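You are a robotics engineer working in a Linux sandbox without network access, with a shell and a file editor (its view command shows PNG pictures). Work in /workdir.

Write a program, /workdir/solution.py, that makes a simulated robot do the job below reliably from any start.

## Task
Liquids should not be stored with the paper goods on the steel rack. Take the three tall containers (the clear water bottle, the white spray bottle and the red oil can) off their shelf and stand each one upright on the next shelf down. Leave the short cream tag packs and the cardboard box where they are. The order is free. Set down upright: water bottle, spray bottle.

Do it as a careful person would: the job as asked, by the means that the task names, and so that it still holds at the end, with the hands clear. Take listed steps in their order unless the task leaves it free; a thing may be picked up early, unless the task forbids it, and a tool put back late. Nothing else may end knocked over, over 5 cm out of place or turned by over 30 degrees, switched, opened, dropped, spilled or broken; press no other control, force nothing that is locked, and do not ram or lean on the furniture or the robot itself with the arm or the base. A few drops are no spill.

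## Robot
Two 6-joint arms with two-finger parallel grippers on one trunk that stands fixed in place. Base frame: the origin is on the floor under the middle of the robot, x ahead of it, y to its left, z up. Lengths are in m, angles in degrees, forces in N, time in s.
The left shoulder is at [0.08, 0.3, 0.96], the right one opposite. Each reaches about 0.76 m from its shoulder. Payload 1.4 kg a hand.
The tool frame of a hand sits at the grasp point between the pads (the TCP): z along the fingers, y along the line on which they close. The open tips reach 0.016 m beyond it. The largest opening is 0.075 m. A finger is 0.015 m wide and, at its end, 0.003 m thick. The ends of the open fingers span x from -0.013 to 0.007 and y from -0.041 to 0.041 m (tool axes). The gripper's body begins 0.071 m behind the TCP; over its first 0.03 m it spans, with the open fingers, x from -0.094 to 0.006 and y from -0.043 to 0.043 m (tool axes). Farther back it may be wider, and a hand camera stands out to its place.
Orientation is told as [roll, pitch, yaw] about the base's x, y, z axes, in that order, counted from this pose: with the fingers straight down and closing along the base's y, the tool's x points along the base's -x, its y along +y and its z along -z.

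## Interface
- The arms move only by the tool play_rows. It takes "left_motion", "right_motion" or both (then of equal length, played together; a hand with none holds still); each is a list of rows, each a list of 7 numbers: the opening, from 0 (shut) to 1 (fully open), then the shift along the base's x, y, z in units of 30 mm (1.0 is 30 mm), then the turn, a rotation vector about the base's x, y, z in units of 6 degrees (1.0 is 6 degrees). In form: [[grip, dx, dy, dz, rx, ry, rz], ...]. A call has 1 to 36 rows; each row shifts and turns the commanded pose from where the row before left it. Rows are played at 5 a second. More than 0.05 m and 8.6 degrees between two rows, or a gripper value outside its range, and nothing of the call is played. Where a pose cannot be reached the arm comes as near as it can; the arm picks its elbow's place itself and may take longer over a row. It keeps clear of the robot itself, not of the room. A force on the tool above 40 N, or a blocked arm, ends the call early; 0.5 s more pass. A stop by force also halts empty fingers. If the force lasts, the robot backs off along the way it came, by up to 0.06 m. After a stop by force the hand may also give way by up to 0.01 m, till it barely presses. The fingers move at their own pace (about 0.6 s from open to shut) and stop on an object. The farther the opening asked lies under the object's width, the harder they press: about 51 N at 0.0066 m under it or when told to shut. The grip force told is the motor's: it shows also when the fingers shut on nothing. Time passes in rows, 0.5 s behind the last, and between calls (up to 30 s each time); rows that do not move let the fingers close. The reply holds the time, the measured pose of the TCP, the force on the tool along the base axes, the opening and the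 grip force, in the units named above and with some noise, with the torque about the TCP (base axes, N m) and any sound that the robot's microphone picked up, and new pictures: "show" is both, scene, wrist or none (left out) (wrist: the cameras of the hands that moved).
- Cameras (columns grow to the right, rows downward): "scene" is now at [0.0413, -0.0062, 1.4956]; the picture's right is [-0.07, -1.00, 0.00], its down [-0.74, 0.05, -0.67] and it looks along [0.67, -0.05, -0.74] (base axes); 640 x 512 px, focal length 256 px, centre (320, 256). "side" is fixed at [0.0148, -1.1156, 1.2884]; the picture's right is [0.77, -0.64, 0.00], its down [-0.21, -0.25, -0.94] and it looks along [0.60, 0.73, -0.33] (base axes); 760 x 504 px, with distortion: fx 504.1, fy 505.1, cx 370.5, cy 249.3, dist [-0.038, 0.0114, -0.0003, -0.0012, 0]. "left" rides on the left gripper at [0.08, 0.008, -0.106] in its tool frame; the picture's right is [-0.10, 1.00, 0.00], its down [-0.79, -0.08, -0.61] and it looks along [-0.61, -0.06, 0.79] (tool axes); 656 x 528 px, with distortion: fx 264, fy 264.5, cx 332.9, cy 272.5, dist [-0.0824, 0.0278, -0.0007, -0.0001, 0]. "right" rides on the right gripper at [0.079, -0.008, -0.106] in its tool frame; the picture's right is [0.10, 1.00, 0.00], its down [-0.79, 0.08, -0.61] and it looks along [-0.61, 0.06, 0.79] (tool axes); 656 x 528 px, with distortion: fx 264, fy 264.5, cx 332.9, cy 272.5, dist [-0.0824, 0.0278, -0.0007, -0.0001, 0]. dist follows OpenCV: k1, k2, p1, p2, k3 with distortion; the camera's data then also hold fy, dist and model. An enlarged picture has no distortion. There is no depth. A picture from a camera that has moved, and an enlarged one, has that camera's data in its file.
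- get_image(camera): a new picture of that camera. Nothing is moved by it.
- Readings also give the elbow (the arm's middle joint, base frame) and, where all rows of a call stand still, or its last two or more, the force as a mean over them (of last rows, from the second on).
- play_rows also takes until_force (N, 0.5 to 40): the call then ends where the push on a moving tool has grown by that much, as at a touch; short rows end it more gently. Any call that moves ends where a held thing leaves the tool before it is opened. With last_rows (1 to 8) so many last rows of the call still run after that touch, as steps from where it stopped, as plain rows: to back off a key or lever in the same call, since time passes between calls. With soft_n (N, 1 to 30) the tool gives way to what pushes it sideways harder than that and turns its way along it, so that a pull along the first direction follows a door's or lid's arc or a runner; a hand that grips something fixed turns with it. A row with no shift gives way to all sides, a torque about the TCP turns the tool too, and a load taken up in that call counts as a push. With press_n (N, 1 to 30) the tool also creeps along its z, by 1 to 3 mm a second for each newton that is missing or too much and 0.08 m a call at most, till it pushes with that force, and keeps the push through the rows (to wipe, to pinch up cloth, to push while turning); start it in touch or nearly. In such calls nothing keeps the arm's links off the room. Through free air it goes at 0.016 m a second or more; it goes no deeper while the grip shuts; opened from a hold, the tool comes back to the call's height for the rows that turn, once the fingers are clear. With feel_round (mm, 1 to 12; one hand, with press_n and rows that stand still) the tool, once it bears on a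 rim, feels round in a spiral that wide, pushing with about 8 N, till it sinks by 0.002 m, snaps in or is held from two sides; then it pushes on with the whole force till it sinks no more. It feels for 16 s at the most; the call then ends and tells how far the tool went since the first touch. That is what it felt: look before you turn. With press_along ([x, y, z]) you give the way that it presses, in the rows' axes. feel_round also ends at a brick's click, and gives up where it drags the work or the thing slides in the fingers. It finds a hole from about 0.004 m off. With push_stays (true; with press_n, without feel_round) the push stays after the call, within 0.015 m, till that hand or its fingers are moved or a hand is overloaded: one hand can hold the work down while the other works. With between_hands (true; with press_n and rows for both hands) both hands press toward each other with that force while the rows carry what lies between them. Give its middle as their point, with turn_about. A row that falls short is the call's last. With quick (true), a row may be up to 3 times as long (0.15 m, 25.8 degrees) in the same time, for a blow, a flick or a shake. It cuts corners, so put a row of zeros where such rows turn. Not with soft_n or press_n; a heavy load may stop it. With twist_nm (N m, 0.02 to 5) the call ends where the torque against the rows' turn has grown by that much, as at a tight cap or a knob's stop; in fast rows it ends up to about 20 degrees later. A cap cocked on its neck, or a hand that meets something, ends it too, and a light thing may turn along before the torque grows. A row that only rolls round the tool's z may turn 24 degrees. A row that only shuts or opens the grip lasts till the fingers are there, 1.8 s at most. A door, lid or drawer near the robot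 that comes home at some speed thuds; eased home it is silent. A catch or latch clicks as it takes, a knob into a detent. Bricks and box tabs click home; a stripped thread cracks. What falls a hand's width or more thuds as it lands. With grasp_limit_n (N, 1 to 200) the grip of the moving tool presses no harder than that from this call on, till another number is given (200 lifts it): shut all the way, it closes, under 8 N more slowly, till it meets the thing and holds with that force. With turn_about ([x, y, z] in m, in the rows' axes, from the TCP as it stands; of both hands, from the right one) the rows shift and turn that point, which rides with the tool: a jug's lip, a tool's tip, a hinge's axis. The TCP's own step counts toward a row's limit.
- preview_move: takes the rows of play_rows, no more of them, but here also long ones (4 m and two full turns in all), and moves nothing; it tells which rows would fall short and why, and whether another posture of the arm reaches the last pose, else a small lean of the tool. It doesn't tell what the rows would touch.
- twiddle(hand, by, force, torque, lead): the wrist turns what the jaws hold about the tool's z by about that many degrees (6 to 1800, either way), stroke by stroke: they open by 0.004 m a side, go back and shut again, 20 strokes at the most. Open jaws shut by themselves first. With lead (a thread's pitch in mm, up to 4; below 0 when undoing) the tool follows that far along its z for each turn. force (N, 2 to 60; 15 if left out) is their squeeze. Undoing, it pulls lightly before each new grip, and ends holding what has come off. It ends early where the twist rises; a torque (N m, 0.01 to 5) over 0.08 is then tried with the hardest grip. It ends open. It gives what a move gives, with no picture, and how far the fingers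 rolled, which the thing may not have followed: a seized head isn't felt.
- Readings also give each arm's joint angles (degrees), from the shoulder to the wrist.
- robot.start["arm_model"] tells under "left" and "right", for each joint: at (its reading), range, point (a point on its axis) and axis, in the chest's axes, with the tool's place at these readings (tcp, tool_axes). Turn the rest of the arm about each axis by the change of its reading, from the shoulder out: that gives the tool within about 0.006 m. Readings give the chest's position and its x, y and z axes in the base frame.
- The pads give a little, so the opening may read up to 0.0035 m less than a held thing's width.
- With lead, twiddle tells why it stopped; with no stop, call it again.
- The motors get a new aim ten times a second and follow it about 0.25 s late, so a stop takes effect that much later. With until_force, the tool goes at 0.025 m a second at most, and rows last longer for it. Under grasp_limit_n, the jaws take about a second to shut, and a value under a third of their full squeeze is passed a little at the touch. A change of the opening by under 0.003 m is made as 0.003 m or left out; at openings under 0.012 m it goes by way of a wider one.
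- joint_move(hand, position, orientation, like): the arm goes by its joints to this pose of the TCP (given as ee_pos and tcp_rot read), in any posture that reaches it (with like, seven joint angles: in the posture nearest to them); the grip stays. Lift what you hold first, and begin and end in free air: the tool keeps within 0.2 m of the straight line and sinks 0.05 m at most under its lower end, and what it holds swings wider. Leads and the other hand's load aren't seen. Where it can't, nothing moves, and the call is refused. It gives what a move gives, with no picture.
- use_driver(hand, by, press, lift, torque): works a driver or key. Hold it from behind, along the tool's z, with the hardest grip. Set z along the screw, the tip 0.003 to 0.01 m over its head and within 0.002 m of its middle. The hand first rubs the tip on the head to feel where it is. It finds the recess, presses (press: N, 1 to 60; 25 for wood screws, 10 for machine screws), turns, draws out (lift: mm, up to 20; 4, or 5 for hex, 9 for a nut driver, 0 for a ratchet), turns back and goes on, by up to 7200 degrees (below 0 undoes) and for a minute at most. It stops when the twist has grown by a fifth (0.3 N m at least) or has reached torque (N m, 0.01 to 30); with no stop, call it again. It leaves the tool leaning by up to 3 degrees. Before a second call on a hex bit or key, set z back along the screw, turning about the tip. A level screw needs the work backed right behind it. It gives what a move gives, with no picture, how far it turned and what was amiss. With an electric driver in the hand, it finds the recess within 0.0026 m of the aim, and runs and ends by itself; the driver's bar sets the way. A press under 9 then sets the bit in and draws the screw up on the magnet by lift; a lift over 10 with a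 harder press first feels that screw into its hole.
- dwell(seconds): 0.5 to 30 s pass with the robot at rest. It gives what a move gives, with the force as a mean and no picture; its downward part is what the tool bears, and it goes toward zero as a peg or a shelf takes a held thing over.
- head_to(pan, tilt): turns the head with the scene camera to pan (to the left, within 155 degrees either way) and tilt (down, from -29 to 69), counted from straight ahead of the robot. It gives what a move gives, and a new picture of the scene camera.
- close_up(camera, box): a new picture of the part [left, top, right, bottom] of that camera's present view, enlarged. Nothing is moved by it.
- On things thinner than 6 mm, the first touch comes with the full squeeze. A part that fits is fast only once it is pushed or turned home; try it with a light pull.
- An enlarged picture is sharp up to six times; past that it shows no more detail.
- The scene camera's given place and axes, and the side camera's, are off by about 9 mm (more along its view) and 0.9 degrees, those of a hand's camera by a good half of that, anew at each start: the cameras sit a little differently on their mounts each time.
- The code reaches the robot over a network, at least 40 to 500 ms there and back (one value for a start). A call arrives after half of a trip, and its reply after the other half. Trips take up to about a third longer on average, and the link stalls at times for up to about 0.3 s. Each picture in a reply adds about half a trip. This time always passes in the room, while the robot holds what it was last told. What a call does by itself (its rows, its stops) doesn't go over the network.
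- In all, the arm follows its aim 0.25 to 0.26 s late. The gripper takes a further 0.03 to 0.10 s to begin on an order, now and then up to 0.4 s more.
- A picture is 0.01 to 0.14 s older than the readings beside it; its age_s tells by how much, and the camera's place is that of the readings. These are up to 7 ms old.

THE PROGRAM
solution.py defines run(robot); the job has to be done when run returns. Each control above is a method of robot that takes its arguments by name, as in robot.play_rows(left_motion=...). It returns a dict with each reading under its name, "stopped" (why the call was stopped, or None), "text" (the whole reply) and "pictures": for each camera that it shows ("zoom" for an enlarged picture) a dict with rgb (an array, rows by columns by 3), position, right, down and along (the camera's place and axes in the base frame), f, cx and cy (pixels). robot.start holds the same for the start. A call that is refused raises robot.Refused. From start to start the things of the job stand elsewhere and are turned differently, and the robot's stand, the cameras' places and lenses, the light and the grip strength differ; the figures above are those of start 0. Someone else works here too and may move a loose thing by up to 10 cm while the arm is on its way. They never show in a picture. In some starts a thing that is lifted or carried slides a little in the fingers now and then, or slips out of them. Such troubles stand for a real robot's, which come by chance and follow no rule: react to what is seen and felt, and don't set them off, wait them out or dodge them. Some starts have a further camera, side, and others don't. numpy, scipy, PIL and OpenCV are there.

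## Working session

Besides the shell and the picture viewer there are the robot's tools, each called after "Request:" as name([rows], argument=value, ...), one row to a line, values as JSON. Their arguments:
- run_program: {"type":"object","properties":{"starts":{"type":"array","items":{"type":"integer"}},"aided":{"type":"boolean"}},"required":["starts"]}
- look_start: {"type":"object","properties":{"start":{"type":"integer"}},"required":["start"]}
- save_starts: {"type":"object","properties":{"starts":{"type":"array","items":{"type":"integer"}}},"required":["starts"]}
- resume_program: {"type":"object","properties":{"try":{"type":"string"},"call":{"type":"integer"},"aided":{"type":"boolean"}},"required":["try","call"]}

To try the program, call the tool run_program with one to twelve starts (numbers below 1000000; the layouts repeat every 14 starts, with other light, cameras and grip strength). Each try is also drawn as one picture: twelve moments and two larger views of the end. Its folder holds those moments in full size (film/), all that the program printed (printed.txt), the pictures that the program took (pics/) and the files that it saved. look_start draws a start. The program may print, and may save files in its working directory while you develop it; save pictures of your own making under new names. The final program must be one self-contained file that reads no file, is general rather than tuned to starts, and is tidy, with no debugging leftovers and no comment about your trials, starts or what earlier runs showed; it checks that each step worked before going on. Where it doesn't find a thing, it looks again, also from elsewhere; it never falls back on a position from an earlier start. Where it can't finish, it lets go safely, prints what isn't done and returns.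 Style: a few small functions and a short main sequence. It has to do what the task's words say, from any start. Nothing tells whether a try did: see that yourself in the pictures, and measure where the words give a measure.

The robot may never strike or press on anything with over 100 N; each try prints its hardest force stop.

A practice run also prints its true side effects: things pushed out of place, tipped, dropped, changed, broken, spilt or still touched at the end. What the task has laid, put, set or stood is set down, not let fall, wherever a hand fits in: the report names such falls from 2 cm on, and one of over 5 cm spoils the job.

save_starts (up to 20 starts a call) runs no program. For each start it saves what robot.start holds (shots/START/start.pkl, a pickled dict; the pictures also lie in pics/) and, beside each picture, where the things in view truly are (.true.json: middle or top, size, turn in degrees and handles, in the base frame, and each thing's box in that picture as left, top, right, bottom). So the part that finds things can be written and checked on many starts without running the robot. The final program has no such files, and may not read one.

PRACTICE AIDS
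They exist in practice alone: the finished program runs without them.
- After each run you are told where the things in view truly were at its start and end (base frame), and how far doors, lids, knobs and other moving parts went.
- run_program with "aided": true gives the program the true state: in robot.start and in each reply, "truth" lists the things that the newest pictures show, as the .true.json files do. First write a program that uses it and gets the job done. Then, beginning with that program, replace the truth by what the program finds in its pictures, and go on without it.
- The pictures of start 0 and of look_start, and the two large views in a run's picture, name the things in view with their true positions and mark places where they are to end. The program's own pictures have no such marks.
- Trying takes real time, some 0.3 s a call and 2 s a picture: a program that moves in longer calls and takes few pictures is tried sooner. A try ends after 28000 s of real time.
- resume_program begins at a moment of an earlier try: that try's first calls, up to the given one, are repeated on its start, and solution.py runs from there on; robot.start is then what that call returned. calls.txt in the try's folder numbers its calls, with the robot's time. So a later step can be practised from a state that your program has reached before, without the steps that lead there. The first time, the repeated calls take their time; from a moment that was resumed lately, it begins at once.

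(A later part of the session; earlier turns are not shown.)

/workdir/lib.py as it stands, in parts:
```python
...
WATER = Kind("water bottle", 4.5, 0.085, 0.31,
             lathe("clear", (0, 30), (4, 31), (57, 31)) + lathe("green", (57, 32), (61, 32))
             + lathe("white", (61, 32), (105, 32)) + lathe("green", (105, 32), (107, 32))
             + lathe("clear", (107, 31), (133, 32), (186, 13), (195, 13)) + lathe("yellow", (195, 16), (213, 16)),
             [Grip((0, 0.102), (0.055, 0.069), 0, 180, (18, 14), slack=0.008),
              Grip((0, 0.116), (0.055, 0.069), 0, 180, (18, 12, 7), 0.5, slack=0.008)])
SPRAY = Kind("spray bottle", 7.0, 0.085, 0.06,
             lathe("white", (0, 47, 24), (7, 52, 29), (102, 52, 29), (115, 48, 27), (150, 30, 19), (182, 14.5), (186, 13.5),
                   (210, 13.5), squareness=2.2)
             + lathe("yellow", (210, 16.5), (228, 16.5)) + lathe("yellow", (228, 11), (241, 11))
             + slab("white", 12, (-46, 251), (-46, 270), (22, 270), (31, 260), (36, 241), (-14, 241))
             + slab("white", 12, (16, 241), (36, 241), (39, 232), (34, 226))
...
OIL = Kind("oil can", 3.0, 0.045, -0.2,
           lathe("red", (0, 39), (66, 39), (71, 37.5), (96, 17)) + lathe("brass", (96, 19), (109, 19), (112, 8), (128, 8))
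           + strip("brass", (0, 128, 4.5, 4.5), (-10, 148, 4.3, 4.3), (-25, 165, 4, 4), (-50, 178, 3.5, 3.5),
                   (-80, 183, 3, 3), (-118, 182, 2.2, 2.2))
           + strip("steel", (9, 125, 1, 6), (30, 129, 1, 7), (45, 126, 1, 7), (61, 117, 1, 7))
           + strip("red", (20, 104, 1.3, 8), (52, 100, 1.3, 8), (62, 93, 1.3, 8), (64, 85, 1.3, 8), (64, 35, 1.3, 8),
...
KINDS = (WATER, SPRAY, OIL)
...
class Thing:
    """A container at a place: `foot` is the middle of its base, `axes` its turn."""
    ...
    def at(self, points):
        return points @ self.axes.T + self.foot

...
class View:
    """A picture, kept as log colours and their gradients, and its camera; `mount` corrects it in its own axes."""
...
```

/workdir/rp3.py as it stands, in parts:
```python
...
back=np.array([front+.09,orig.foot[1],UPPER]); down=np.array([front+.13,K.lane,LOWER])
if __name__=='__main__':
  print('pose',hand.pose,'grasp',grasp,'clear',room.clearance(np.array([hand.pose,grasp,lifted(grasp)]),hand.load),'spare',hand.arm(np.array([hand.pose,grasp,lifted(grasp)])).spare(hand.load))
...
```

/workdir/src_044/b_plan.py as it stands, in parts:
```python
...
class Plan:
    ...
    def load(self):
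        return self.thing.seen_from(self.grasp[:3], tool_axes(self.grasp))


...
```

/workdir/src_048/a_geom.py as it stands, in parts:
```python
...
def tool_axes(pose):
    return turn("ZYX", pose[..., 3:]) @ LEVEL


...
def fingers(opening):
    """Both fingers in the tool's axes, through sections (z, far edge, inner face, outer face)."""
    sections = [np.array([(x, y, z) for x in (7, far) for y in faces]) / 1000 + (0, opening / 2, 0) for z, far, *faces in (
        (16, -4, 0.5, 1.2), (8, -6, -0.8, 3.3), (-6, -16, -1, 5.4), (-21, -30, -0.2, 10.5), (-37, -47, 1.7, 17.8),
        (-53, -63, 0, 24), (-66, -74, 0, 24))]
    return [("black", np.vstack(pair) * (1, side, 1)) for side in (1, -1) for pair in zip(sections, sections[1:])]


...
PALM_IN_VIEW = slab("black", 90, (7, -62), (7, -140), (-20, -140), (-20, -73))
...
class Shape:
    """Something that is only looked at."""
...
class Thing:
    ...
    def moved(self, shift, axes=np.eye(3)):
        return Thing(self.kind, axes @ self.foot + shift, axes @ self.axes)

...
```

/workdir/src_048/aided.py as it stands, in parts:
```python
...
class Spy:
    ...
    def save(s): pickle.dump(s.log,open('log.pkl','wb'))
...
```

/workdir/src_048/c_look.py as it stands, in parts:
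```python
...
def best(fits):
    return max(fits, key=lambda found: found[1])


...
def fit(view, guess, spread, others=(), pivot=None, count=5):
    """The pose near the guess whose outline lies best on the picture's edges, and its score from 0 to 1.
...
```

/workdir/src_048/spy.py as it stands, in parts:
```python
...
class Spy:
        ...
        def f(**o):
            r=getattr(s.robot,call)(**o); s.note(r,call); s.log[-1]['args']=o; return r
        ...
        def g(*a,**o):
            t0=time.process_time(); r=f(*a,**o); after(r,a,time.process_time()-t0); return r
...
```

```bash
cd /workdir && ls runs/048_start244/pics | tail -20; cat replay.py | head -60; cat src/c_look.py src/c_find.py
```

```text
165_left.json
165_left.png
168_left.json
168_left.png
174_left.json
174_left.png
178_left.json
178_left.png
181_left.json
181_left.png
188_left.json
188_left.png
192_left.json
192_left.png
195_left.json
195_left.png
198_scene.json
198_scene.png
201_left.json
201_left.png
# replay.py RUN:START CALL SIDE NAME CUT,CUT,.. -> writes solution.py that plays that call in pieces
import pickle,sys,glob
run,call,side,name,cuts=sys.argv[1:6]
L=pickle.load(open(glob.glob('runs/%s_start%s'%tuple(run.split(':')))[0]+'/log.pkl','rb'))
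rows=[[round(x,4) for x in r] for r in L[int(call)]['args'][side+'_motion']]
print(len(rows))
open('solution.py','w').write(open('final.py').read()+f'''
def run(robot):
    np.set_printoptions(precision=3,suppress=True,linewidth=200)
    rows={rows}; cuts=[0,{cuts},len(rows)]
    for a,b in zip(cuts,cuts[1:]):
        r=robot.play_rows({side}_motion=rows[a:b],show="wrist")
        p=tool_pose(np.array(r["{side}_ee_pos"]),turn("xyz",r["{side}_tcp_rot"])*(-1,1,-1))
        t=[t for t in r["truth"] if t["name"].startswith("{name}")]
        print(b,p[:3],p[3:].round(0),"w%.1f"%(1e3*r["{side}_width"]),np.round(r["{side}_wrist_force"]),t and (((t[0]["centre"]-p[:3])@turn("z",p[3])*1e3).round(),t[0]["centre"],t[0]["tilt"],t[0]["foot_top_z"][0]),(r["stopped"] or "")[:70])
''')

# ---------------------------------------------------------------- pictures

AS_TOLD = np.zeros(3), np.eye(3)
FAINT_EDGE = 0.03


class View:
    """A picture, kept as log colours and their gradients, and its camera; `mount` corrects it in its own axes."""

    def __init__(self, picture, mount=AS_TOLD):
        self.position = np.array(picture["position"])
        self.axes = np.array([picture[name] for name in ("right", "down", "along")]).T
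        self.remount(mount)
        self.focal = np.array([picture["f"], picture.get("fy", picture["f"])])
        self.centre = np.array([picture["cx"], picture["cy"]]) - 0.5
        lens = np.vstack([np.c_[np.diag(self.focal), self.centre], UP])
        self.rgb = cv2.undistort(np.asarray(picture["rgb"], np.uint8), lens, np.array(picture.get("dist", np.zeros(5))))
        red, green, blue = np.log(cv2.GaussianBlur(self.rgb.astype(np.float32), (0, 0), 0.8) + 12).transpose(2, 0, 1)
        self.colour = np.dstack([(red + green + blue) / 3, red - green, green - blue])
        dy, dx = np.gradient(self.colour, axis=(0, 1))
        self.tensor = np.dstack([np.sum(dx * dx - dy * dy, 2), np.sum(2 * dx * dy, 2), np.sum(dx * dx + dy * dy, 2)])
        self.edges = {0: self.tensor[..., :2] / (self.tensor[..., 2:] + FAINT_EDGE**2)}

    def project(self, points):
        """Pixels and depths."""
        local = (points - self.position) @ self.axes
        depth = np.maximum(local[..., 2], 0.01)
        return self.centre + self.focal * local[..., :2] / depth[..., None], depth

    def remount(self, mount):
        self.position, self.axes = self.position + self.axes @ mount[0], self.axes @ mount[1]

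    def mount(self, seen, known):
        """The correction that makes a thing which was seen at one pose appear at its known pose."""
        position, axes = known.at((self.position - seen.foot) @ seen.axes), known.axes @ seen.axes.T @ self.axes
        return (position - self.position) @ self.axes, self.axes.T @ axes

    def edginess(self, pixels, normals, blur=0):
        """From -1 to 1: how plainly an edge with that normal runs through each pixel."""
        if blur not in self.edges:
            self.edges[blur] = cv2.GaussianBlur(self.edges[0], (0, 0), blur)
        return np.sum(sample(self.edges[blur], pixels) * doubled(normals), -1)


def doubled(normals):
    return np.stack([normals[..., 0] ** 2 - normals[..., 1] ** 2, 2 * normals[..., 0] * normals[..., 1]], -1)


def sample(image, pixels):
    return cv2.remap(image, np.atleast_3d(pixels).astype(np.float32), None, cv2.INTER_LINEAR)


def silhouettes(view, thing):
    """For each piece: its colour, depth, outline corners in space and in pixels, and the outward normals of its sides."""
    for colour, corners in thing.kind.pieces:
        points = thing.at(corners)
        pixels, depths = view.project(points)
        ring = cv2.convexHull(pixels.astype(np.float32), returnPoints=False)[:, 0]
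        sides = np.roll(pixels[ring], -1, 0) - pixels[ring]
        yield colour, depths.mean(), points[ring], pixels[ring], sides[:, ::-1] * (1, -1) / (np.hypot(*sides.T)[:, None] + 1e-9)


def within(pixels, corners, normals, margin=0.0):
    return np.all(pixels @ normals.T < np.sum(corners * normals, 1) + margin, axis=1)


def outline(view, thing, others=(), step=3.0):
    """Points on the visible colour borders of a thing: in space, in pixels, and their normals."""
    shapes = list(silhouettes(view, thing))
    points, normals, owners = [], [], []
    for owner, (_, _, corners, pixels, sides) in enumerate(shapes):
        marks = np.r_[0, np.cumsum(np.hypot(*(np.roll(pixels, -1, 0) - pixels).T))]
        at = np.interp(np.arange(0.5, marks[-1], max(step, marks[-1] / 600)), marks, np.arange(len(marks)))
        side = at.astype(int)
        points.append(corners[side] + (at - side)[:, None] * (np.roll(corners, -1, 0) - corners)[side])
        normals.append(sides[side])
        owners += [owner] * len(side)
    points, normals, owners = np.vstack(points), np.vstack(normals), np.array(owners)
    pixels, depths = view.project(points)
    colours = np.array([shape[0] for shape in shapes])[owners]
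    seen = np.all((pixels > 4) & (pixels < np.array(view.rgb.shape[1::-1]) - 5), axis=1)
    for index, (colour, depth, _, corners, sides) in enumerate(shapes):
        seen &= ~(within(pixels + 0.7 * normals, corners, sides) & ((colours == colour) | (depths > depth)) & (owners != index))
    for other in others:
        for colour, depth, _, corners, sides in silhouettes(view, other):
            seen &= ~(within(pixels, corners, sides, 3) & ((depths > depth) | (colour == "black")))
    return points[seen], pixels[seen], normals[seen]


def changed(thing, change, pivot):
    """The thing shifted along and turned about its own axes, round a pivot."""
    axes = thing.axes @ Rotation.from_rotvec(change[3:], degrees=True).as_matrix() @ thing.axes.T
    return thing.moved(pivot - axes @ pivot + thing.axes @ change[:3], axes)


def motions(view, thing, points, pivot):
    """How far each point's pixel goes for each of the six changes of the thing."""
    pixels = view.project(points)[0]
    nudges = [0.001 * axis for axis in thing.axes.T] + [np.cross(np.radians(0.001) * axis, points - pivot) for axis in thing.axes.T]
    return np.stack([(view.project(points + 0.01 * nudge)[0] - pixels) / 1e-5 for nudge in nudges], -1)


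def best(fits):
    return max(fits, key=lambda found: found[1])


def likeliest(view, guess, spread, others, pivot, count):
    """Changes of the guess, in units of their spread, that bring its outline near edges: found by chance, then improved."""
    points, _, normals = outline(view, guess, others)
    points, normals = (part[::len(part) // 120 + 1] for part in (points - pivot, normals))
    chance = np.random.default_rng(0)

    def scores(changes, blur):
        real = (changes * spread).reshape(-1, 2, 3) @ guess.axes.T
        turns = Rotation.from_rotvec(-real[:, 1], degrees=True).as_matrix()
        found = view.edginess(view.project(points @ turns + pivot + real[:, :1])[0], normals, blur).mean(1)
        return found.reshape(changes.shape[:-1]) * (1 - 0.01 * np.sum(changes**2, -1))

    changes = chance.normal(size=(800 * count, 6))
    changes = changes[np.argsort(-scores(changes, 3.0))[:4 * count]]
    for scatter, blur in ((0.3, 3.0), (0.15, 2.0), (0.08, 1.5)):
        trials = changes[:, None] + scatter * chance.normal(size=(len(changes), 60, 6)) * chance.random((60, 6))
        found = scores(trials, blur)
        changes = trials[np.arange(len(trials)), found.argmax(1)][np.argsort(-found.max(1))]
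    return changes[:count]


def refine(view, guess, spread, others, pivot, change):
    """Draw the changed guess onto the edges near its outline. Returns its pose and its score from 0 to 1."""
    for reach in (8, 5, 5, 3, 2, 0):
        thing = changed(guess, change * spread, pivot)
        points, pixels, normals = outline(view, thing, others)
        if len(points) < 20:
            return guess, 0.0
        if not reach:
            return thing, view.edginess(pixels[None], normals).mean()
        offsets = np.arange(-1.5 * reach, 1.5 * reach + 0.1, 0.5)
        tensor = sample(view.tensor, pixels[:, None] + offsets[:, None] * normals[:, None])
        across = np.sum(tensor[..., :2] * doubled(normals)[:, None], -1)
        ridges = (across >= ndimage.maximum_filter1d(across, 5, axis=1)) * np.maximum(across, 0) / (tensor[..., 2] + FAINT_EDGE**2)
        effect = np.einsum("ni,nij->nj", normals, motions(view, thing, points, pivot) * spread)
        step = np.zeros(6)
        for width in np.geomspace(reach, reach / 2.5, 4):
            pull = ridges**2 * np.exp(-0.5 * ((offsets - (effect @ step)[:, None]) / width) ** 2)
            pull /= (pull.sum(1, keepdims=True) + 0.15) * 4 * width**2
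            step = np.linalg.solve(effect.T * pull.sum(1) @ effect + np.eye(6), effect.T @ (pull @ offsets) - change)
        change = change + step


def fit(view, guess, spread, others=(), pivot=None, count=5):
    """The pose near the guess whose outline lies best on the picture's edges, and its score from 0 to 1.

    `spread` is how far the three shifts and the three turns round the pivot may be off.
    """
    if len(outline(view, guess, others)[0]) < 20:
        return guess, 0.0
    case = view, guess, np.array(spread), others, guess.centre if pivot is None else pivot
    return best(refine(*case, change) for change in likeliest(*case, count))


# ---------------------------------------------------------------- finding things

def peaks(places, scores, apart, count):
    """The best-scoring places that lie some way apart."""
    scores = scores.copy()
    for _ in range(count):
        place = places[np.argmax(scores)]
        scores[np.linalg.norm(places - place, axis=1) < apart] = -np.inf
        yield place


def find_rack(view):
    """The rack, whose foot lies under the middle of its front, as the camera sees it; and the fit's score."""
    rack = Thing(Shape(RACK), np.array([0.5, 0, 0]))
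    points, _, normals = outline(view, rack, step=8)
    shifts = np.array(list(product(np.arange(-0.12, 0.12, 0.008), np.arange(-0.36, 0.36, 0.01), [0])))
    scores = view.edginess(view.project(points + shifts[:, None])[0], normals, 3.0).mean(1)
    return best(fit(view, rack.moved(shift), (0.03, 0.03, 0.01, 0.9, 0.9, 0.9), pivot=view.position)
                for shift in peaks(shifts, scores, 0.06, 2))


def colour_match(view, kind, feet):
    """From 0 to 1: how well the colours along the container's axis show where it would stand on each foot."""
    light, reddish, yellowish = view.colour.transpose(2, 0, 1)
    tints = {"yellow": ramp(yellowish, 0.6, 1.0) * ramp(reddish, 0.6, 0.4), "red": ramp(reddish, 0.6, 1.0),
             "white": ramp(yellowish, 0.3, 0.15) * ramp(light, 4.3, 4.9)}
    matches = []
    for tint, image in tints.items():
        marks = [corners.mean(0) for colour, corners in kind.pieces if colour == tint and abs(corners[:, 0].mean()) < 0.001]
        if marks:
            image = cv2.GaussianBlur(image, (0, 0), view.focal[0] / 200)
            matches.append(sample(image, view.project(feet[:, None] + marks)[0]).mean(1))
    return np.mean(matches, axis=0)


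def settle(view, guess, others, step):
    """The upright pose near the guess that fits best, whatever its yaw, which is tried in steps."""
    def fitted(thing):
        return fit(view, thing, (0.015, 0.015, 1e-4, 0.01, 0.01, step), others, count=1)

    def likeness(thing):
        _, pixels, normals = outline(view, thing, others)
        return view.edginess(pixels[None], normals, 1.5).sum() / (len(pixels) + 1) if len(pixels) else 0

    if guess.kind is WATER:
        return fitted(guess)
    found = best(fitted(guess.turned(yaw)) for yaw in range(0, 360, 8 * step))
    turns = sorted((found[0].turned(yaw) for yaw in range(0, 360, step)), key=likeness)
    return best([found, *map(fitted, turns[-3:])])


def search(view, kind, rack, level, others):
    """The likeliest upright pose of a container on a shelf, and its score from shape and colour."""
    feet = rack.at(np.array(list(product(np.arange(0.01, 0.42, 0.006), np.arange(-0.54, 0.54, 0.006), [level]))))
    fits = [settle(view, Thing(kind, foot), others, 15) for foot in peaks(feet, colour_match(view, kind, feet), 0.05, 3)]
    return best((thing, score * (0.6 + 0.4 * colour_match(view, kind, thing.foot[None])[0])) for thing, score in fits)


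def from_above(view, rack, height, things):
    """A level plane in the rack in 5 mm cells: their places, their colours less the wood's, and which of them are in view."""
    cells = rack.at(np.dstack(np.broadcast_arrays(*np.ogrid[0.015:0.36:0.005, -0.54:0.54:0.005], height)))
    hidden = np.zeros(view.rgb.shape[:2], np.uint8)
    for thing in (rack, *things):
        for _, _, corners, ring, _ in silhouettes(view, thing):
            if corners[:, 2].max() > height + 0.003:
                cv2.fillConvexPoly(hidden, ring.round().astype(np.int32), 1)
    pixels = view.project(cells)[0]
    seen, colour = sample(cv2.dilate(hidden, np.ones((5, 5))), pixels) == 0, sample(view.colour, pixels)
    wood = np.array([np.median(row[shown] if shown.any() else row, axis=0) for row, shown in zip(colour, seen)])
    return cells, ndimage.gaussian_filter1d(colour - wood[:, None], 1.2, axis=0), seen


def blobs(mask, least):
    labels, count = ndimage.label(ndimage.binary_closing(mask, np.ones((3, 4))), np.ones((3, 3)))
    return [labels == label for label in range(1, count + 1) if np.sum(labels == label) > least]


def clutter(view, rack, level, things):
    """Points that fill whatever else is on a shelf: low things with pale tops, and long, dark ones, taken to be tall."""
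    cells, colour, seen = from_above(view, rack, level + 0.036, things)
    pale = colour @ (1, -1, -1)
    tops = [cells[blob] for blob in blobs(seen & (np.minimum(pale, ndimage.white_tophat(pale, (1, 23))) > 0.2), 45)]
    cells, colour, seen = from_above(view, rack, level, things)
    edges = (np.linalg.norm(np.gradient(colour, axis=1), axis=2) > 0.08) | (np.linalg.norm(colour[..., 1:], axis=2) > 0.5)
    tops += [cells[ndimage.binary_dilation(blob, iterations=8)] + 0.125 * UP        # flaps overhang a box's base
             for blob in blobs(seen & edges, 250) if colour[blob][:, 0].mean() < -0.2]
    points = np.vstack([np.zeros((0, 3))] + [top - drop * UP for top in tops for drop in np.arange(0, top[0, 2] - level, 0.007)])
    for thing in things:
        points = points[thing.distance(points) > 0.02]
    return points
```

```bash
cd /workdir && python3 - <<'E'
from PIL import Image
d='runs/048_start244/pics/'
ims=[Image.open(d+f'{n}_left.png').resize((492,396)) for n in (146,149,152,159)]
W=Image.new('RGB',(984,792))
for i,im in enumerate(ims): W.paste(im,((i%2)*492,(i//2)*396))
W.save('m244.png')
E
```

```text
Traceback (most recent call last):
  File "<stdin>", line 3, in <module>
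FileNotFoundError: [Errno 2] No such file or directory: 'runs/048_start244/pics/152_left.png'
```

View /workdir/m244.png

```text
The path /workdir/m244.png does not exist. Please provide a valid path.
```

```bash
cd /workdir && ls runs/048_start244/pics/*left.png | tr '\n' ' '; python3 - <<'E'
from PIL import Image
import glob
fs=sorted(glob.glob('runs/048_start244/pics/*left.png'))
fs=[f for f in fs if 160<=int(f.split('/')[-1][:3])<=190][:4]
print(fs)
ims=[Image.open(f).resize((492,396)) for f in fs]
W=Image.new('RGB',(984,792))
for i,im in enumerate(ims): W.paste(im,((i%2)*492,(i//2)*396))
W.save('m244.png')
E
cat src/spy.py
```

```text
runs/048_start244/pics/000_left.png runs/048_start244/pics/014_left.png runs/048_start244/pics/027_left.png runs/048_start244/pics/046_left.png runs/048_start244/pics/059_left.png runs/048_start244/pics/122_left.png runs/048_start244/pics/125_left.png runs/048_start244/pics/129_left.png runs/048_start244/pics/135_left.png runs/048_start244/pics/138_left.png runs/048_start244/pics/146_left.png runs/048_start244/pics/149_left.png runs/048_start244/pics/153_left.png runs/048_start244/pics/162_left.png runs/048_start244/pics/165_left.png runs/048_start244/pics/168_left.png runs/048_start244/pics/174_left.png runs/048_start244/pics/178_left.png runs/048_start244/pics/181_left.png runs/048_start244/pics/188_left.png runs/048_start244/pics/192_left.png runs/048_start244/pics/195_left.png runs/048_start244/pics/201_left.png ['runs/048_start244/pics/162_left.png', 'runs/048_start244/pics/165_left.png', 'runs/048_start244/pics/168_left.png', 'runs/048_start244/pics/174_left.png']


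# ---- development only
import pickle, time, traceback
np.set_printoptions(linewidth=250,precision=3,suppress=True)
OUT=open('dev.txt','w')
def P(*a): print(*a,file=OUT,flush=True)
class Spy:
    def __init__(s,robot):
        s.robot=robot; s.start=robot.start; s.log=[]; s.T={}; s.n=0; s.Refused=robot.Refused; s.kind=None; s.fits=[]; s.note(robot.start,'start')
    def note(s,r,call):
        for t in r.get('truth',[]):
            key=t['name']
            if 'tilt' not in t: continue
            if key in [k.name for k in KINDS]:
                old=s.T.get(key); s.T[key]=t
                if old and np.linalg.norm(np.subtract(old['centre'],t['centre']))>.004 and not(s.kind and key==s.kind.name and s.shut):
                    P('   !! %d MOVED'%s.n,key,old['centre'],t['centre'],old['yaw'],t['yaw'],'tilt',t['tilt'])
            elif 'tag' in key and t['centre'][0]<.78:
                near=[np.linalg.norm(np.subtract(c,t['centre'])) for c in s.T.setdefault('tags',[])]
                if not near or min(near)>.004:
                    s.T['tags'].append(t['centre'])
                    if s.n>4: P('   !! %d NEW'%s.n,key,t['centre'])
        s.log.append(dict(n=s.n,call=call,tag='',**{a:b for a,b in r.items() if a not in('pictures','arm_model')},pics=list(r.get('pictures') or {})))
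        if r.get('stopped'): P('   !! %d'%s.n,r['stopped'][:75])
        for l in r.get('text','').split('\n'):
            if 'out of reach' in l or 'leant' in l or 'sound' in l or 'heard' in l: P('   !! %d'%s.n,l[-90:])
        s.last=r; s.n+=1
    def __getattr__(s,call):
        def f(**o):
            r=getattr(s.robot,call)(**o); s.note(r,call); s.log[-1]['args']=o; return r
        return f
    shut=False
def truth_of(R,kind):
    t=R.T.get(kind.name)
    if t: return np.array(t['centre'])+{WATER:0,SPRAY:.004,OIL:.025}[kind]*heading(t['yaw'])-UP*{WATER:.106,SPRAY:.135,OIL:.093}[kind],t['yaw'],t['tilt']
def mm(v): return '['+' '.join('%3.0f'%x for x in np.array(v)*[1e3,1e3,1e3,1,1,1][:len(v)])+']'
def spy_on(R):
    import sys; G=run.__globals__
    def wrap(owner,name,after):
        f=G[name] if owner is None else getattr(owner,name)
        def g(*a,**o):
            t0=time.process_time(); r=f(*a,**o); after(r,a,time.process_time()-t0); return r
        G.__setitem__(name,g) if owner is None else setattr(owner,name,g)
    def vs(t):
        x=truth_of(R,t.kind); return '' if not x else 'T %s y%.0f t%d'%(mm(t.foot-x[0]),0 if t.kind is WATER else wrapped(t.yaw-x[1]),x[2])
    def sight(r,a,dt):
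        h=a[0]; t,sc=r; g=a[1][0]; who=sys._getframe(2).f_code.co_name; who=sys._getframe(3).f_code.co_name if who=='watch_load' else who
        R.fits.append(dict(n=R.n-1,who=who,side=h.side,kind=t.kind.name,foot=t.foot,axes=t.axes,score=sc,bias=h.bias,mount=h.mount,cam=(h.view().position,h.view().axes),pose=h.pose,width=h.width,gfoot=g.foot,gaxes=g.axes))
        H=turn('z',h.pose[3]); z=UP*(h.pose[2]-t.foot[2])
        P('  %3d %-8s sc %.2f'%(R.n-1,who,sc),'d',mm(np.r_[(t.at(z)-g.at(z))@H,Rotation.from_matrix(t.axes@g.axes.T).as_rotvec(degrees=True)@H]),'lean %.0f'%t.lean,'err',mm(h.pose-h.aim),'w%.1f'%(h.width*1e3),vs(t))
    wrap(Hand,'sight',sight)
    def opening(r,a,dt): R.shut=R.shut or a[1]==0
    wrap(Hand,'set_opening',opening)
    def settled(r,a,dt):
        if a[3]==5: P('  zoom %-12s %.2f'%(r[0].kind.name,r[1]),r[0].foot[:2],'%.0f'%r[0].yaw,vs(r[0]))
    wrap(None,'settle',settled)
    wrap(None,'find_rack',lambda r,a,dt:P('rack %.2f'%r[1],r[0].foot))
    def planned(p,a,dt):
        R.shut=False; R.kind=p and p.thing.kind
        P('PLAN',p and '%s %s %s %s cost %.1f end %s'%(p.thing.kind.name,p.side,p.grip.point,p.grasp,p.cost,p.way[-3][[0,1,3,4]]),'%.1fs'%dt)
    wrap(None,'best_plan',planned)
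    wrap(None,'close_in',lambda r,a,dt:P('  close_in',r,mm(a[0].pose-a[2].grasp),'bias',mm(a[0].bias)))
    wrap(None,'lift_out',lambda r,a,dt:P('  lift_out',r,'w%.1f'%(a[0].width*1e3),'foot',a[0].load.moved(*a[0].frame).foot) if not r else 0)
    wrap(None,'stand_up',lambda r,a,dt:P('  stand_up',r,'w%.1f'%(a[0].width*1e3),mm(a[0].pose-a[0].aim)) if not r else 0)
    def searched(r,a,dt):
        if a[3]==LOWER or a[4]: P('  look %d %.1f %-12s %.2f'%(R.n,a[3],r[0].kind.name,r[1]),r[0].foot[:2],'%.0f'%r[0].yaw,vs(r[0]))
    wrap(None,'search',searched)
    wrap(None,'with_carry',lambda r,a,dt:P('  replan',r and '%.1f %s'%(r.cost-a[1].cost,r.way[-3][:5])) if sys._getframe(2).f_code.co_name in('transfer','deliver') else 0)
    wrap(None,'transfer',lambda r,a,dt:P('  =>',r and r.foot))
    def fitted(r,a,dt):
        if sys._getframe(2).f_code.co_name=='has_moved': P('  still %d %-12s in view %.2f sc %.2f'%(R.n,r[0].kind.name,sys._getframe(2).f_locals['in_view'],r[1]),mm(r[0].foot-a[1].foot))
    wrap(None,'fit',fitted)
    wrap(None,'has_moved',lambda r,a,dt:P('  !! HAS MOVED',a[2].kind.name) if r else 0)
    wrap(Hand,'travel',lambda r,a,dt:0 if r else P('  !! TRAVEL failed'))
main=run
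def run(robot):
    R=Spy(robot); spy_on(R)
    try: main(R)
    except Exception: P(traceback.format_exc()); raise
    finally: pickle.dump(R.log,open('log.pkl','wb')); pickle.dump(R.fits,open('fits.pkl','wb'))
```

View /workdir/m244.png

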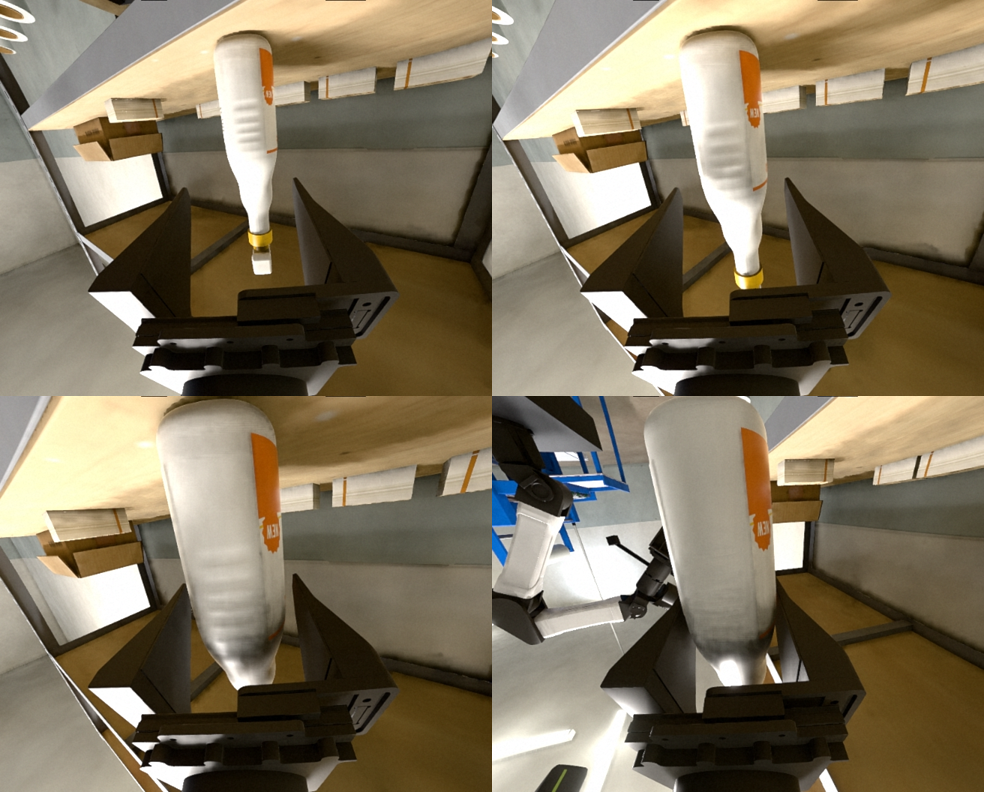

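```bash
cd /workdir && python3 - <<'E'
from PIL import Image
fs=[f'runs/048_start244/pics/{n}_left.png' for n in (178,181,188,192)]
ims=[Image.open(f).resize((492,396)) for f in fs]
W=Image.new('RGB',(984,792))
for i,im in enumerate(ims): W.paste(im,((i%2)*492,(i//2)*396))
W.save('m244b.png')
E
```

```text
(no output)
```

View /workdir/m244b.png

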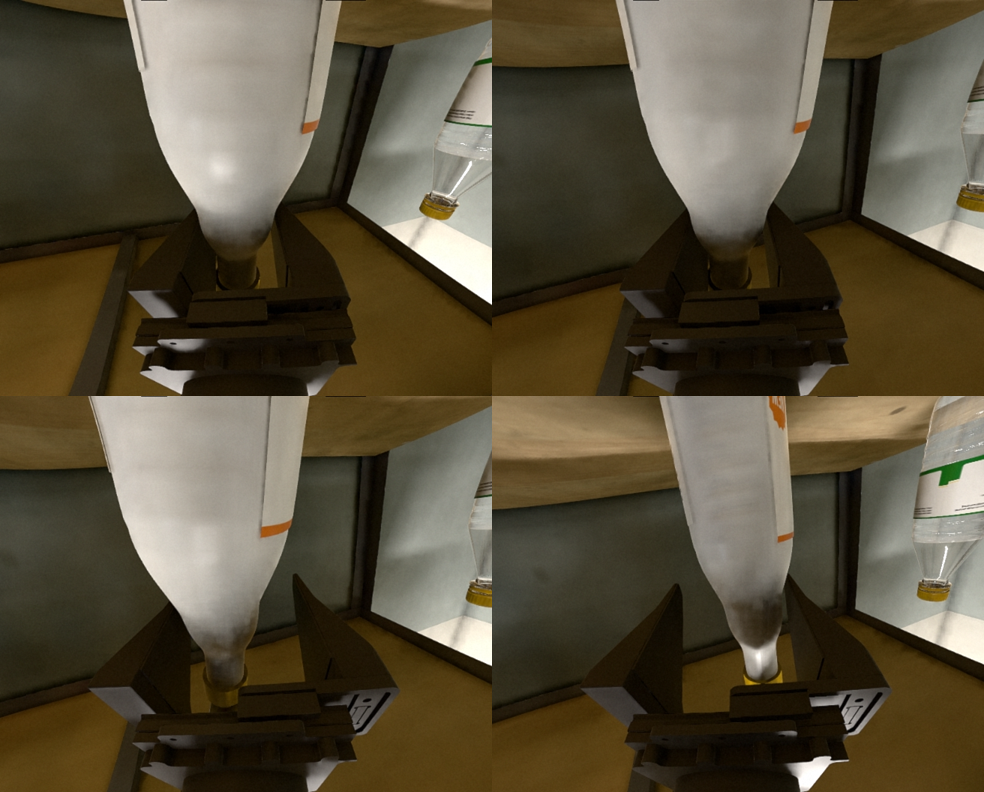

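```bash
cd /workdir && cat slides.py; cat slips.py; ls *.py | tr '\n' ' '; grep -l "pics" *.py | tr '\n' ' '
```

```text
# slides.py GLOB: where the TCP lies on each held thing at the grip and at later looks
import pickle,glob,sys,numpy as np
from lib import *
np.set_printoptions(precision=0,suppress=True,linewidth=200)
K={k.name:k for k in KINDS}; rows=[]
for d in sorted(sum((glob.glob('runs/%s_*'%r) for r in sys.argv[1:]),[])):
    try: L=pickle.load(open(d+'/log.pkl','rb')); F=pickle.load(open(d+'/fits.pkl','rb'))
    except Exception: continue
    cur=None
    for i,f in enumerate(F):
        if f['who']=='realign': cur=None; continue
        if f['who']=='let_go': continue
        if i+1<len(F) and F[i+1]['n']==f['n'] and F[i+1]['who']==f['who'] and F[i+1]['score']>f['score']: continue
        if F[i-1]['n']==f['n'] and F[i-1]['score']>=f['score']: continue
        if cur is None:
            g=[x for x in F[:i] if x['who']=='realign'][-1]
            w=[e for e in L[g['n']:] if f['side']+'_width' in e][0][f['side']+'_width']
            p0=(g['pose'][:3]-g['foot'])@g['axes']*1e3
            cur=[f['kind'][:5],'%3.0f'%p0[2],d[5:].replace('start',''),'w%.1f'%(w*1e3)]; rows.append(cur)
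        p=(f['pose'][:3]-f['foot'])@f['axes']*1e3
        cur.append('| w%.1f %s'%(f['width']*1e3,'dz %.0f dr %.0f'%(p[2]-p0[2],np.hypot(*(p-p0)[:2])) if f['width']>.002 else 'OUT'))
for r in sorted(rows,key=lambda r:(r[0],int(r[1])>150,r[2])): print(*r[:8])
# slips.py RUNS..: every call that ended with "the held thing left the tool", and big slides
import pickle,glob,sys,re,numpy as np
from lib import *
np.set_printoptions(precision=3,suppress=True,linewidth=200)
for run in sys.argv[1:]:
  n=0;g=0
  for d in sorted(glob.glob('runs/%s_*'%run)):
    try: L=pickle.load(open(d+'/log.pkl','rb')); F=pickle.load(open(d+'/fits.pkl','rb'))
    except Exception: continue
    n+=1
    for i,e in enumerate(L):
        a=e.get('args',{}); side='left' if 'left_motion' in a else 'right' if 'right_motion' in a else None
        if not side: continue
        rows=np.array(a[side+'_motion'])
        if rows[0,0]!=0: continue
        if not rows[:,1:].any(): g+=1; w0=e[side+'_width']; p0=np.array(e[side+'_ee_pos']); continue
        prev=[x for x in L[:i] if side+'_width' in x][-1]
        w1,w2=prev[side+'_width'],e[side+'_width']
        if w1>.002 and (abs(w2-w1)>.002 or 'left the tool' in (e.get('stopped') or '')):
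            kind=[f['kind'] for f in F if f['n']<i][-1:]
            print(d[5:],i,kind,'w %.1f -> %.1f'%(w1*1e3,w2*1e3),'rows',len(rows),(e.get('stopped') or '')[11:18],'from',np.array(prev[side+'_ee_pos']),'to',np.array(e[side+'_ee_pos']))
  print('==',run,n,'starts',g,'grips')
arm1.py bench.py blk.py blk2.py blk3.py cal.py cal2.py chk.py data.py drop.py final.py force.py h1.py h2.py ik.py kin0.py lg.py lib.py m1.py m2.py mont.py ov.py path1.py rect.py rect2.py replay.py rp2.py rp3.py rp4.py rp5.py slides.py slips.py sol_keep.py solution.py sub.py summ.py t1.py t10.py t11.py t12.py t2.py t3.py t4.py t5.py t6.py t7.py t8.py t9.py v1.py v2.py v3.py v4.py vf.py vz.py w1.py w2.py w2b.py w3.py w4.py w5.py w6.py w7.py w8.py w9.py data.py m2.py ov.py rect.py sol_keep.py solution.py t10.py t2.py t3.py t6.py t7.py t8.py 
```

```bash
cd /workdir && cat t9.py | head -40; cat runs/048_start244/pics/178_left.json; python3 - <<'E'
import pickle,glob
d='runs/048_start244'
L=pickle.load(open(d+'/log.pkl','rb'))
print([(e['n'],e['pics']) for e in L if e['pics']])
print(sorted(f.split('/')[-1] for f in glob.glob(d+'/pics/*.png')))
print([t for t in L[149]['truth'] if t['name']=='spray bottle'])
E
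```

```text
from lib import *
np.set_printoptions(linewidth=200,precision=0,suppress=True)
for pitch in (-6,0):
  for rel in (0,30,45):
    out=[]
    for r in np.arange(.48,.72,.02):
        p=np.array([.06+r,.3,LOWER+.188+.04,rel,pitch,0.]); 
        load=Thing(SPRAY,p[:3]-.188*UP).seen_from(p[:3],tool_axes(p))
        a=Arm('left',p[None]); e=Arm('left',shifted(p,-.046*UP)[None])
        out.append('%3.0f/%-3.0f'%(88-abs(a.hinge_angle[0]+np.degrees(list(a.leads(load))[2][2][0])),e.margins[2][0]))
    print(pitch,'%2d'%rel,*out)
print('      ',*['%-7.2f'%r for r in np.arange(.48,.72,.02)])
{"position": [0.5042, -0.008, 0.6206], "right": [-0.321, 0.9461, -0.0408], "down": [-0.5114, -0.137, 0.8484], "along": [0.7971, 0.2932, 0.5278], "f": 264.0, "cx": 332.9, "cy": 272.5, "fy": 264.5, "dist": [-0.0824, 0.0278, -0.0007, -0.0001, 0], "model": "radial", "age_s": 0.046}[(0, ['scene', 'right', 'left', 'side']), (5, ['scene']), (6, ['scene']), (7, ['zoom']), (8, ['zoom']), (9, ['zoom']), (12, ['left']), (17, ['right']), (22, ['left']), (27, ['zoom']), (28, ['zoom']), (29, ['zoom']), (32, ['scene']), (33, ['zoom']), (34, ['zoom']), (35, ['zoom']), (38, ['left']), (43, ['right']), (48, ['left']), (53, ['right']), (58, ['zoom']), (59, ['zoom']), (60, ['right']), (63, ['right']), (66, ['right']), (71, ['right']), (74, ['right']), (77, ['right']), (84, ['right']), (87, ['right']), (90, ['right']), (93, ['scene']), (94, ['zoom']), (95, ['zoom']), (98, ['zoom']), (99, ['zoom']), (100, ['left']), (103, ['left']), (106, ['left']), (111, ['left']), (114, ['left']), (121, ['left']), (124, ['left']), (127, ['left']), (130, ['scene']), (131, ['zoom']), (134, ['zoom']), (135, ['left']), (138, ['left']), (141, ['left']), (146, ['left']), (149, ['left']), (152, ['left']), (159, ['left']), (162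, ['left']), (165, ['left']), (168, ['scene']), (171, ['left'])]
['000_left.png', '000_right.png', '000_scene.png', '000_side.png', '006_scene.png', '007_scene.png', '008_zoom.png', '009_zoom.png', '010_zoom.png', '014_left.png', '020_right.png', '027_left.png', '033_zoom.png', '034_zoom.png', '035_zoom.png', '039_scene.png', '040_zoom.png', '041_zoom.png', '042_zoom.png', '046_left.png', '052_right.png', '059_left.png', '065_right.png', '072_zoom.png', '073_zoom.png', '074_right.png', '078_right.png', '081_right.png', '088_right.png', '092_right.png', '095_right.png', '103_right.png', '107_right.png', '110_right.png', '114_scene.png', '115_zoom.png', '116_zoom.png', '120_zoom.png', '121_zoom.png', '122_left.png', '125_left.png', '129_left.png', '135_left.png', '138_left.png', '146_left.png', '149_left.png', '153_left.png', '156_scene.png', '157_zoom.png', '161_zoom.png', '162_left.png', '165_left.png', '168_left.png', '174_left.png', '178_left.png', '181_left.png', '188_left.png', '192_left.png', '195_left.png', '198_scene.png', '201_left.png']
[{'name': 'spray bottle', 'centre': [0.608, 0.03, 0.659], 'size': [0.111, 0.058, 0.27], 'yaw': -166.0, 'tilt': 0, 'foot_top_z': [0.524, 0.794]}]
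```

```bash
cd /workdir && export OMP_NUM_THREADS=1 && cat > wl.py <<'E'
# wl.py: dataset of looks at a held load that has slid
from lib import *
import pickle,glob,json,sys
from PIL import Image
np.set_printoptions(precision=0,suppress=True,linewidth=200)
K={k.name:k for k in KINDS}
def cases(runs):
  for d in sorted(sum((glob.glob('runs/%s_*'%r) for r in runs),[])):
    try: L=pickle.load(open(d+'/log.pkl','rb')); F=pickle.load(open(d+'/fits.pkl','rb'))
    except Exception: continue
    if 'truth' not in L[0]: continue
    for i,f in enumerate(F):
        if f['who'] not in('lift_out','stand_up','deliver','carry') or 'gfoot' not in f or 'cam' not in f or f['width']<.0025: continue
        if i and F[i-1]['n']==f['n']: continue
        side=f['side']; ns=[e['n'] for e in L if side in e['pics']]; fs=sorted(glob.glob(d+'/pics/*_%s.png'%side))
        if len(ns)!=len(fs) or f['n'] not in ns: continue
        t=[t for t in L[f['n']]['truth'] if t['name']==f['kind']]
        if not t: continue
        two=i+1<len(F) and F[i+1]['n']==f['n'] and F[i+1]['who']==f['who']
        yield dict(f,d=d,file=fs[ns.index(f['n'])],truth=t[0],two=two)
def view_of(c):
    p=json.load(open(c['file'][:-3]+'json')); p['rgb']=np.array(Image.open(c['file']).convert('RGB'))
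    v=View(p); v.position,v.axes=c['cam']; return v
def mid(t): return t.at(np.array({WATER:(0,0,.106),SPRAY:(-.004,0,.135),OIL:(-.025,0,.093)}[t.kind]))
if __name__=='__main__':
    C=list(cases(['03*','04*'])); pickle.dump(C,open('wl.pkl','wb')); print(len(C),sum(c['two'] for c in C))
    for c in C:
        if c['two']: print(c['d'][5:],c['n'],c['kind'],'w%.0f'%(c['width']*1e3),c['truth']['tilt'],(mid(Thing(K[c['kind']],c['gfoot'],c['gaxes']))-c['truth']['centre'])*1e3)
E
python3 wl.py
```

```text
373 45
037_start101 146 spray bottle w30 15 [10.  1.  3.]
037_start101 184 spray bottle w29 21 [12.  5.  3.]
037_start101 222 spray bottle w30 15 [12. -1.  1.]
037_start101 260 spray bottle w30 17 [11.  3. -1.]
037_start101 301 spray bottle w30 14 [ 20. -11.   2.]
037_start123 123 water bottle w58 3 [-12.  -4.   2.]
037_start143 107 spray bottle w30 15 [ 13. -13.   1.]
037_start143 148 spray bottle w30 14 [ 13. -11.   3.]
037_start143 189 spray bottle w32 10 [ -6. -24.  -8.]
037_start157 125 spray bottle w30 14 [14.  2.  0.]
037_start157 207 spray bottle w32 15 [16.  3.  3.]
041_start203 26 water bottle w58 4 [ 9. -0.  2.]
041_start209 97 water bottle w59 7 [-4. -6.  6.]
041_start210 51 spray bottle w30 2 [-4. -2.  1.]
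041_start210 123 water bottle w58 1 [ 3.  3. -4.]
043_start201 56 spray bottle w54 3 [39. 11. 87.]
043_start202 31 water bottle w75 0 [12. 12. 66.]
043_start204 31 water bottle w75 90 [-125.    5.  153.]
044_start212 26 water bottle w58 3 [ 0. -7. -4.]
044_start212 63 spray bottle w35 12 [16. -1. 19.]
044_start213 101 spray bottle w30 11 [ 15. -13. -11.]
044_start219 98 spray bottle w30 3 [12. -7. -2.]
044_start221 101 water bottle w58 1 [ 2. -9. -1.]
044_start222 168 water bottle w29 0 [ 7.  8. 61.]
044_start222 220 water bottle w58 4 [ 2. 10. -3.]
046_start201 98 water bottle w59 5 [-6. -4. -1.]
046_start205 26 water bottle w41 2 [ 3. 12. 57.]
046_start206 98 spray bottle w29 7 [11.  5.  1.]
046_start209 29 spray bottle w34 10 [-27. -17.  24.]
046_start209 66 oil can w8 3 [ 3. -3.  3.]
046_start212 26 water bottle w30 1 [-21.  -3.  89.]
046_start222 26 water bottle w27 9 [-39.  11.  90.]
047_start226 98 spray bottle w30 3 [3. 7. 5.]
047_start228 26 water bottle w59 2 [-1.  7.  2.]
047_start231 26 water bottle w57 5 [10. -4. -2.]
047_start234 101 spray bottle w33 6 [ 4. -7. -5.]
047_start235 107 water bottle w58 3 [10. -6. -1.]
048_start235 98 water bottle w58 4 [11. -8. -1.]
048_start236 26 water bottle w57 4 [ 1.  8. -5.]
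048_start238 101 water bottle w58 4 [13. -5. -5.]
048_start240 26 water bottle w58 2 [ -7. -10.  -4.]
048_start240 69 spray bottle w30 9 [-21.  -1.  -1.]
048_start243 98 water bottle w26 11 [  7. -14.  66.]
048_start244 149 spray bottle w38 0 [ 6. 18. 67.]
048_start244 152 spray bottle w38 11 [12.  1.  6.]
```

```bash
cd /workdir && export OMP_NUM_THREADS=1 && cat > wl2.py <<'E'
from wl import *
C=[c for c in pickle.load(open('wl.pkl','rb')) if c['two'] and c['width']<.07]
V={'A':((.015,.015,.015,8,8,5),False,(.01,.04,.07)),
   'B':((.008,.008,.015,7,7,4),True,(.01,.04,.07)),
   'C':((.006,.006,.012,5,5,3),True,(.01,.035,.06,.085))}
tot={k:[] for k in V}
for c in C:
    v=view_of(c); g=Thing(K[c['kind']],c['gfoot'],c['gaxes']); fr=c['pose'][:3],tool_axes(c['pose'])
    others=[Thing(Shape(fingers(c['width'])+PALM_IN_VIEW),*fr)]; row=[]
    first=Thing(g.kind,c['foot'],c['axes']),c['score']
    for k,(sp,piv,sl) in V.items():
        t,s=best([first]+[fit(v,g.moved(-x*g.axes[:,2]),sp,others,fr[0] if piv else None) for x in sl])
        e=(mid(t)-c['truth']['centre'])*1e3; tot[k].append((abs(t.lean-c['truth']['tilt']),np.linalg.norm(e)))
        row.append('%s %.2f l%2.0f e%3.0f'%(k,s,t.lean,np.linalg.norm(e)))
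    print(c['d'][5:].replace('start',''),'%3d'%c['n'],c['kind'][:5],'w%.0f'%(c['width']*1e3),'t%2d'%c['truth']['tilt'],' | '.join(row),flush=True)
for k in V: print(k,np.mean(tot[k],0).round(1).tolist(),np.max(tot[k],0).round(1).tolist())
E
python3 wl2.py
```

```text
037_101 146 spray w30 t15 A 0.53 l12 e 10 | B 0.53 l12 e 10 | C 0.53 l12 e 10
037_101 184 spray w29 t21 A 0.58 l20 e 11 | B 0.59 l20 e 11 | C 0.58 l19 e 12
037_101 222 spray w30 t15 A 0.56 l13 e 12 | B 0.56 l13 e 12 | C 0.57 l13 e 12
037_101 260 spray w30 t17 A 0.58 l14 e 11 | B 0.58 l14 e 11 | C 0.58 l14 e 12
037_101 301 spray w30 t14 A 0.73 l13 e 16 | B 0.74 l13 e 15 | C 0.74 l13 e 15
037_123 123 water w58 t 3 A 0.57 l 5 e 12 | B 0.57 l 6 e 12 | C 0.57 l 5 e 12
037_143 107 spray w30 t15 A 0.48 l11 e 18 | B 0.48 l11 e 18 | C 0.48 l11 e 18
037_143 148 spray w30 t14 A 0.44 l11 e 19 | B 0.44 l11 e 19 | C 0.44 l11 e 20
037_143 189 spray w32 t10 A 0.79 l 9 e 17 | B 0.79 l 9 e 17 | C 0.79 l 9 e 17
037_157 125 spray w30 t14 A 0.57 l11 e 14 | B 0.57 l11 e 14 | C 0.57 l11 e 14
037_157 207 spray w32 t15 A 0.57 l12 e 17 | B 0.57 l12 e 17 | C 0.58 l12 e 17
041_203  26 water w58 t 4 A 0.58 l 5 e 10 | B 0.58 l 5 e 10 | C 0.58 l 6 e  9
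041_209  97 water w59 t 7 A 0.60 l 2 e 12 | B 0.61 l 2 e 12 | C 0.60 l 2 e 12
041_210  51 spray w30 t 2 A 0.57 l 2 e  5 | B 0.57 l 2 e  5 | C 0.57 l 2 e  5
041_210 123 water w58 t 1 A 0.64 l 6 e  5 | B 0.64 l 5 e  5 | C 0.62 l 2 e  4
043_201  56 spray w54 t 3 A 0.59 l 2 e 10 | B 0.48 l 2 e 22 | C 0.56 l 8 e  7
044_212  26 water w58 t 3 A 0.58 l 5 e 10 | B 0.60 l 5 e 10 | C 0.59 l 5 e 10
044_212  63 spray w35 t12 A 0.61 l 9 e  6 | B 0.64 l 9 e  8 | C 0.61 l 9 e  8
044_213 101 spray w30 t11 A 0.59 l 4 e 20 | B 0.59 l 4 e 20 | C 0.59 l 5 e 20
044_219  98 spray w30 t 3 A 0.59 l 2 e 14 | B 0.59 l 2 e 14 | C 0.59 l 2 e 14
044_221 101 water w58 t 1 A 0.57 l 4 e 14 | B 0.57 l 4 e 14 | C 0.57 l 4 e 14
044_222 168 water w29 t 0 A 0.75 l 2 e  9 | B 0.75 l 2 e  9 | C 0.75 l 1 e  9
044_222 220 water w58 t 4 A 0.62 l 4 e  7 | B 0.64 l 4 e  7 | C 0.64 l 4 e  7
046_201  98 water w59 t 5 A 0.58 l 4 e  9 | B 0.58 l 4 e  9 | C 0.59 l 5 e  9
046_205  26 water w41 t 2 A 0.66 l 3 e 17 | B 0.67 l 3 e 17 | C 0.68 l 4 e 17
046_206  98 spray w29 t 7 A 0.58 l 3 e 14 | B 0.59 l 3 e 15 | C 0.58 l 3 e 14
046_209  29 spray w34 t10 A 0.66 l 4 e 22 | B 0.62 l 4 e 19 | C 0.63 l 4 e 20
046_209  66 oil c w8 t 3 A 0.73 l 8 e  9 | B 0.54 l 4 e 10 | C 0.54 l 4 e 10
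046_212  26 water w30 t 1 A 0.76 l 2 e  4 | B 0.59 l 3 e  6 | C 0.72 l 2 e  4
046_222  26 water w27 t 9 A 0.73 l 7 e 10 | B 0.82 l 7 e 11 | C 0.78 l 8 e 10
047_226  98 spray w30 t 3 A 0.57 l 3 e 12 | B 0.58 l 3 e 11 | C 0.63 l 5 e 12
047_228  26 water w59 t 2 A 0.59 l 2 e  4 | B 0.59 l 2 e  4 | C 0.59 l 2 e  4
047_231  26 water w57 t 5 A 0.59 l 4 e  7 | B 0.58 l 4 e  6 | C 0.58 l 1 e  9
047_234 101 spray w33 t 6 A 0.58 l 3 e 13 | B 0.58 l 3 e 13 | C 0.58 l 3 e 13
047_235 107 water w58 t 3 A 0.57 l 6 e 15 | B 0.57 l 6 e 15 | C 0.57 l 6 e 15
048_235  98 water w58 t 4 A 0.59 l 7 e 15 | B 0.59 l 7 e 15 | C 0.59 l 7 e 15
048_236  26 water w57 t 4 A 0.60 l 0 e  8 | B 0.60 l 3 e  5 | C 0.59 l 3 e  5
048_238 101 water w58 t 4 A 0.57 l 1 e 17 | B 0.58 l 1 e 17 | C 0.58 l 1 e 17
048_240  26 water w58 t 2 A 0.61 l 3 e 14 | B 0.61 l 3 e 14 | C 0.61 l 3 e 14
048_240  69 spray w30 t 9 A 0.77 l 9 e 30 | B 0.77 l 9 e 30 | C 0.78 l 9 e 30
048_243  98 water w26 t11 A 0.62 l11 e 14 | B 0.54 l 5 e 15 | C 0.54 l 5 e 15
048_244 149 spray w38 t 0 A 0.47 l12 e 12 | B 0.47 l13 e 16 | C 0.46 l13 e 17
048_244 152 spray w38 t11 A 0.48 l 1 e 11 | B 0.89 l10 e 11 | C 0.49 l 1 e  7
A [2.8, 12.5] [12.4, 29.8]
B [2.5, 12.8] [13.0, 29.7]
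C [2.8, 12.5] [13.4, 29.9]
```

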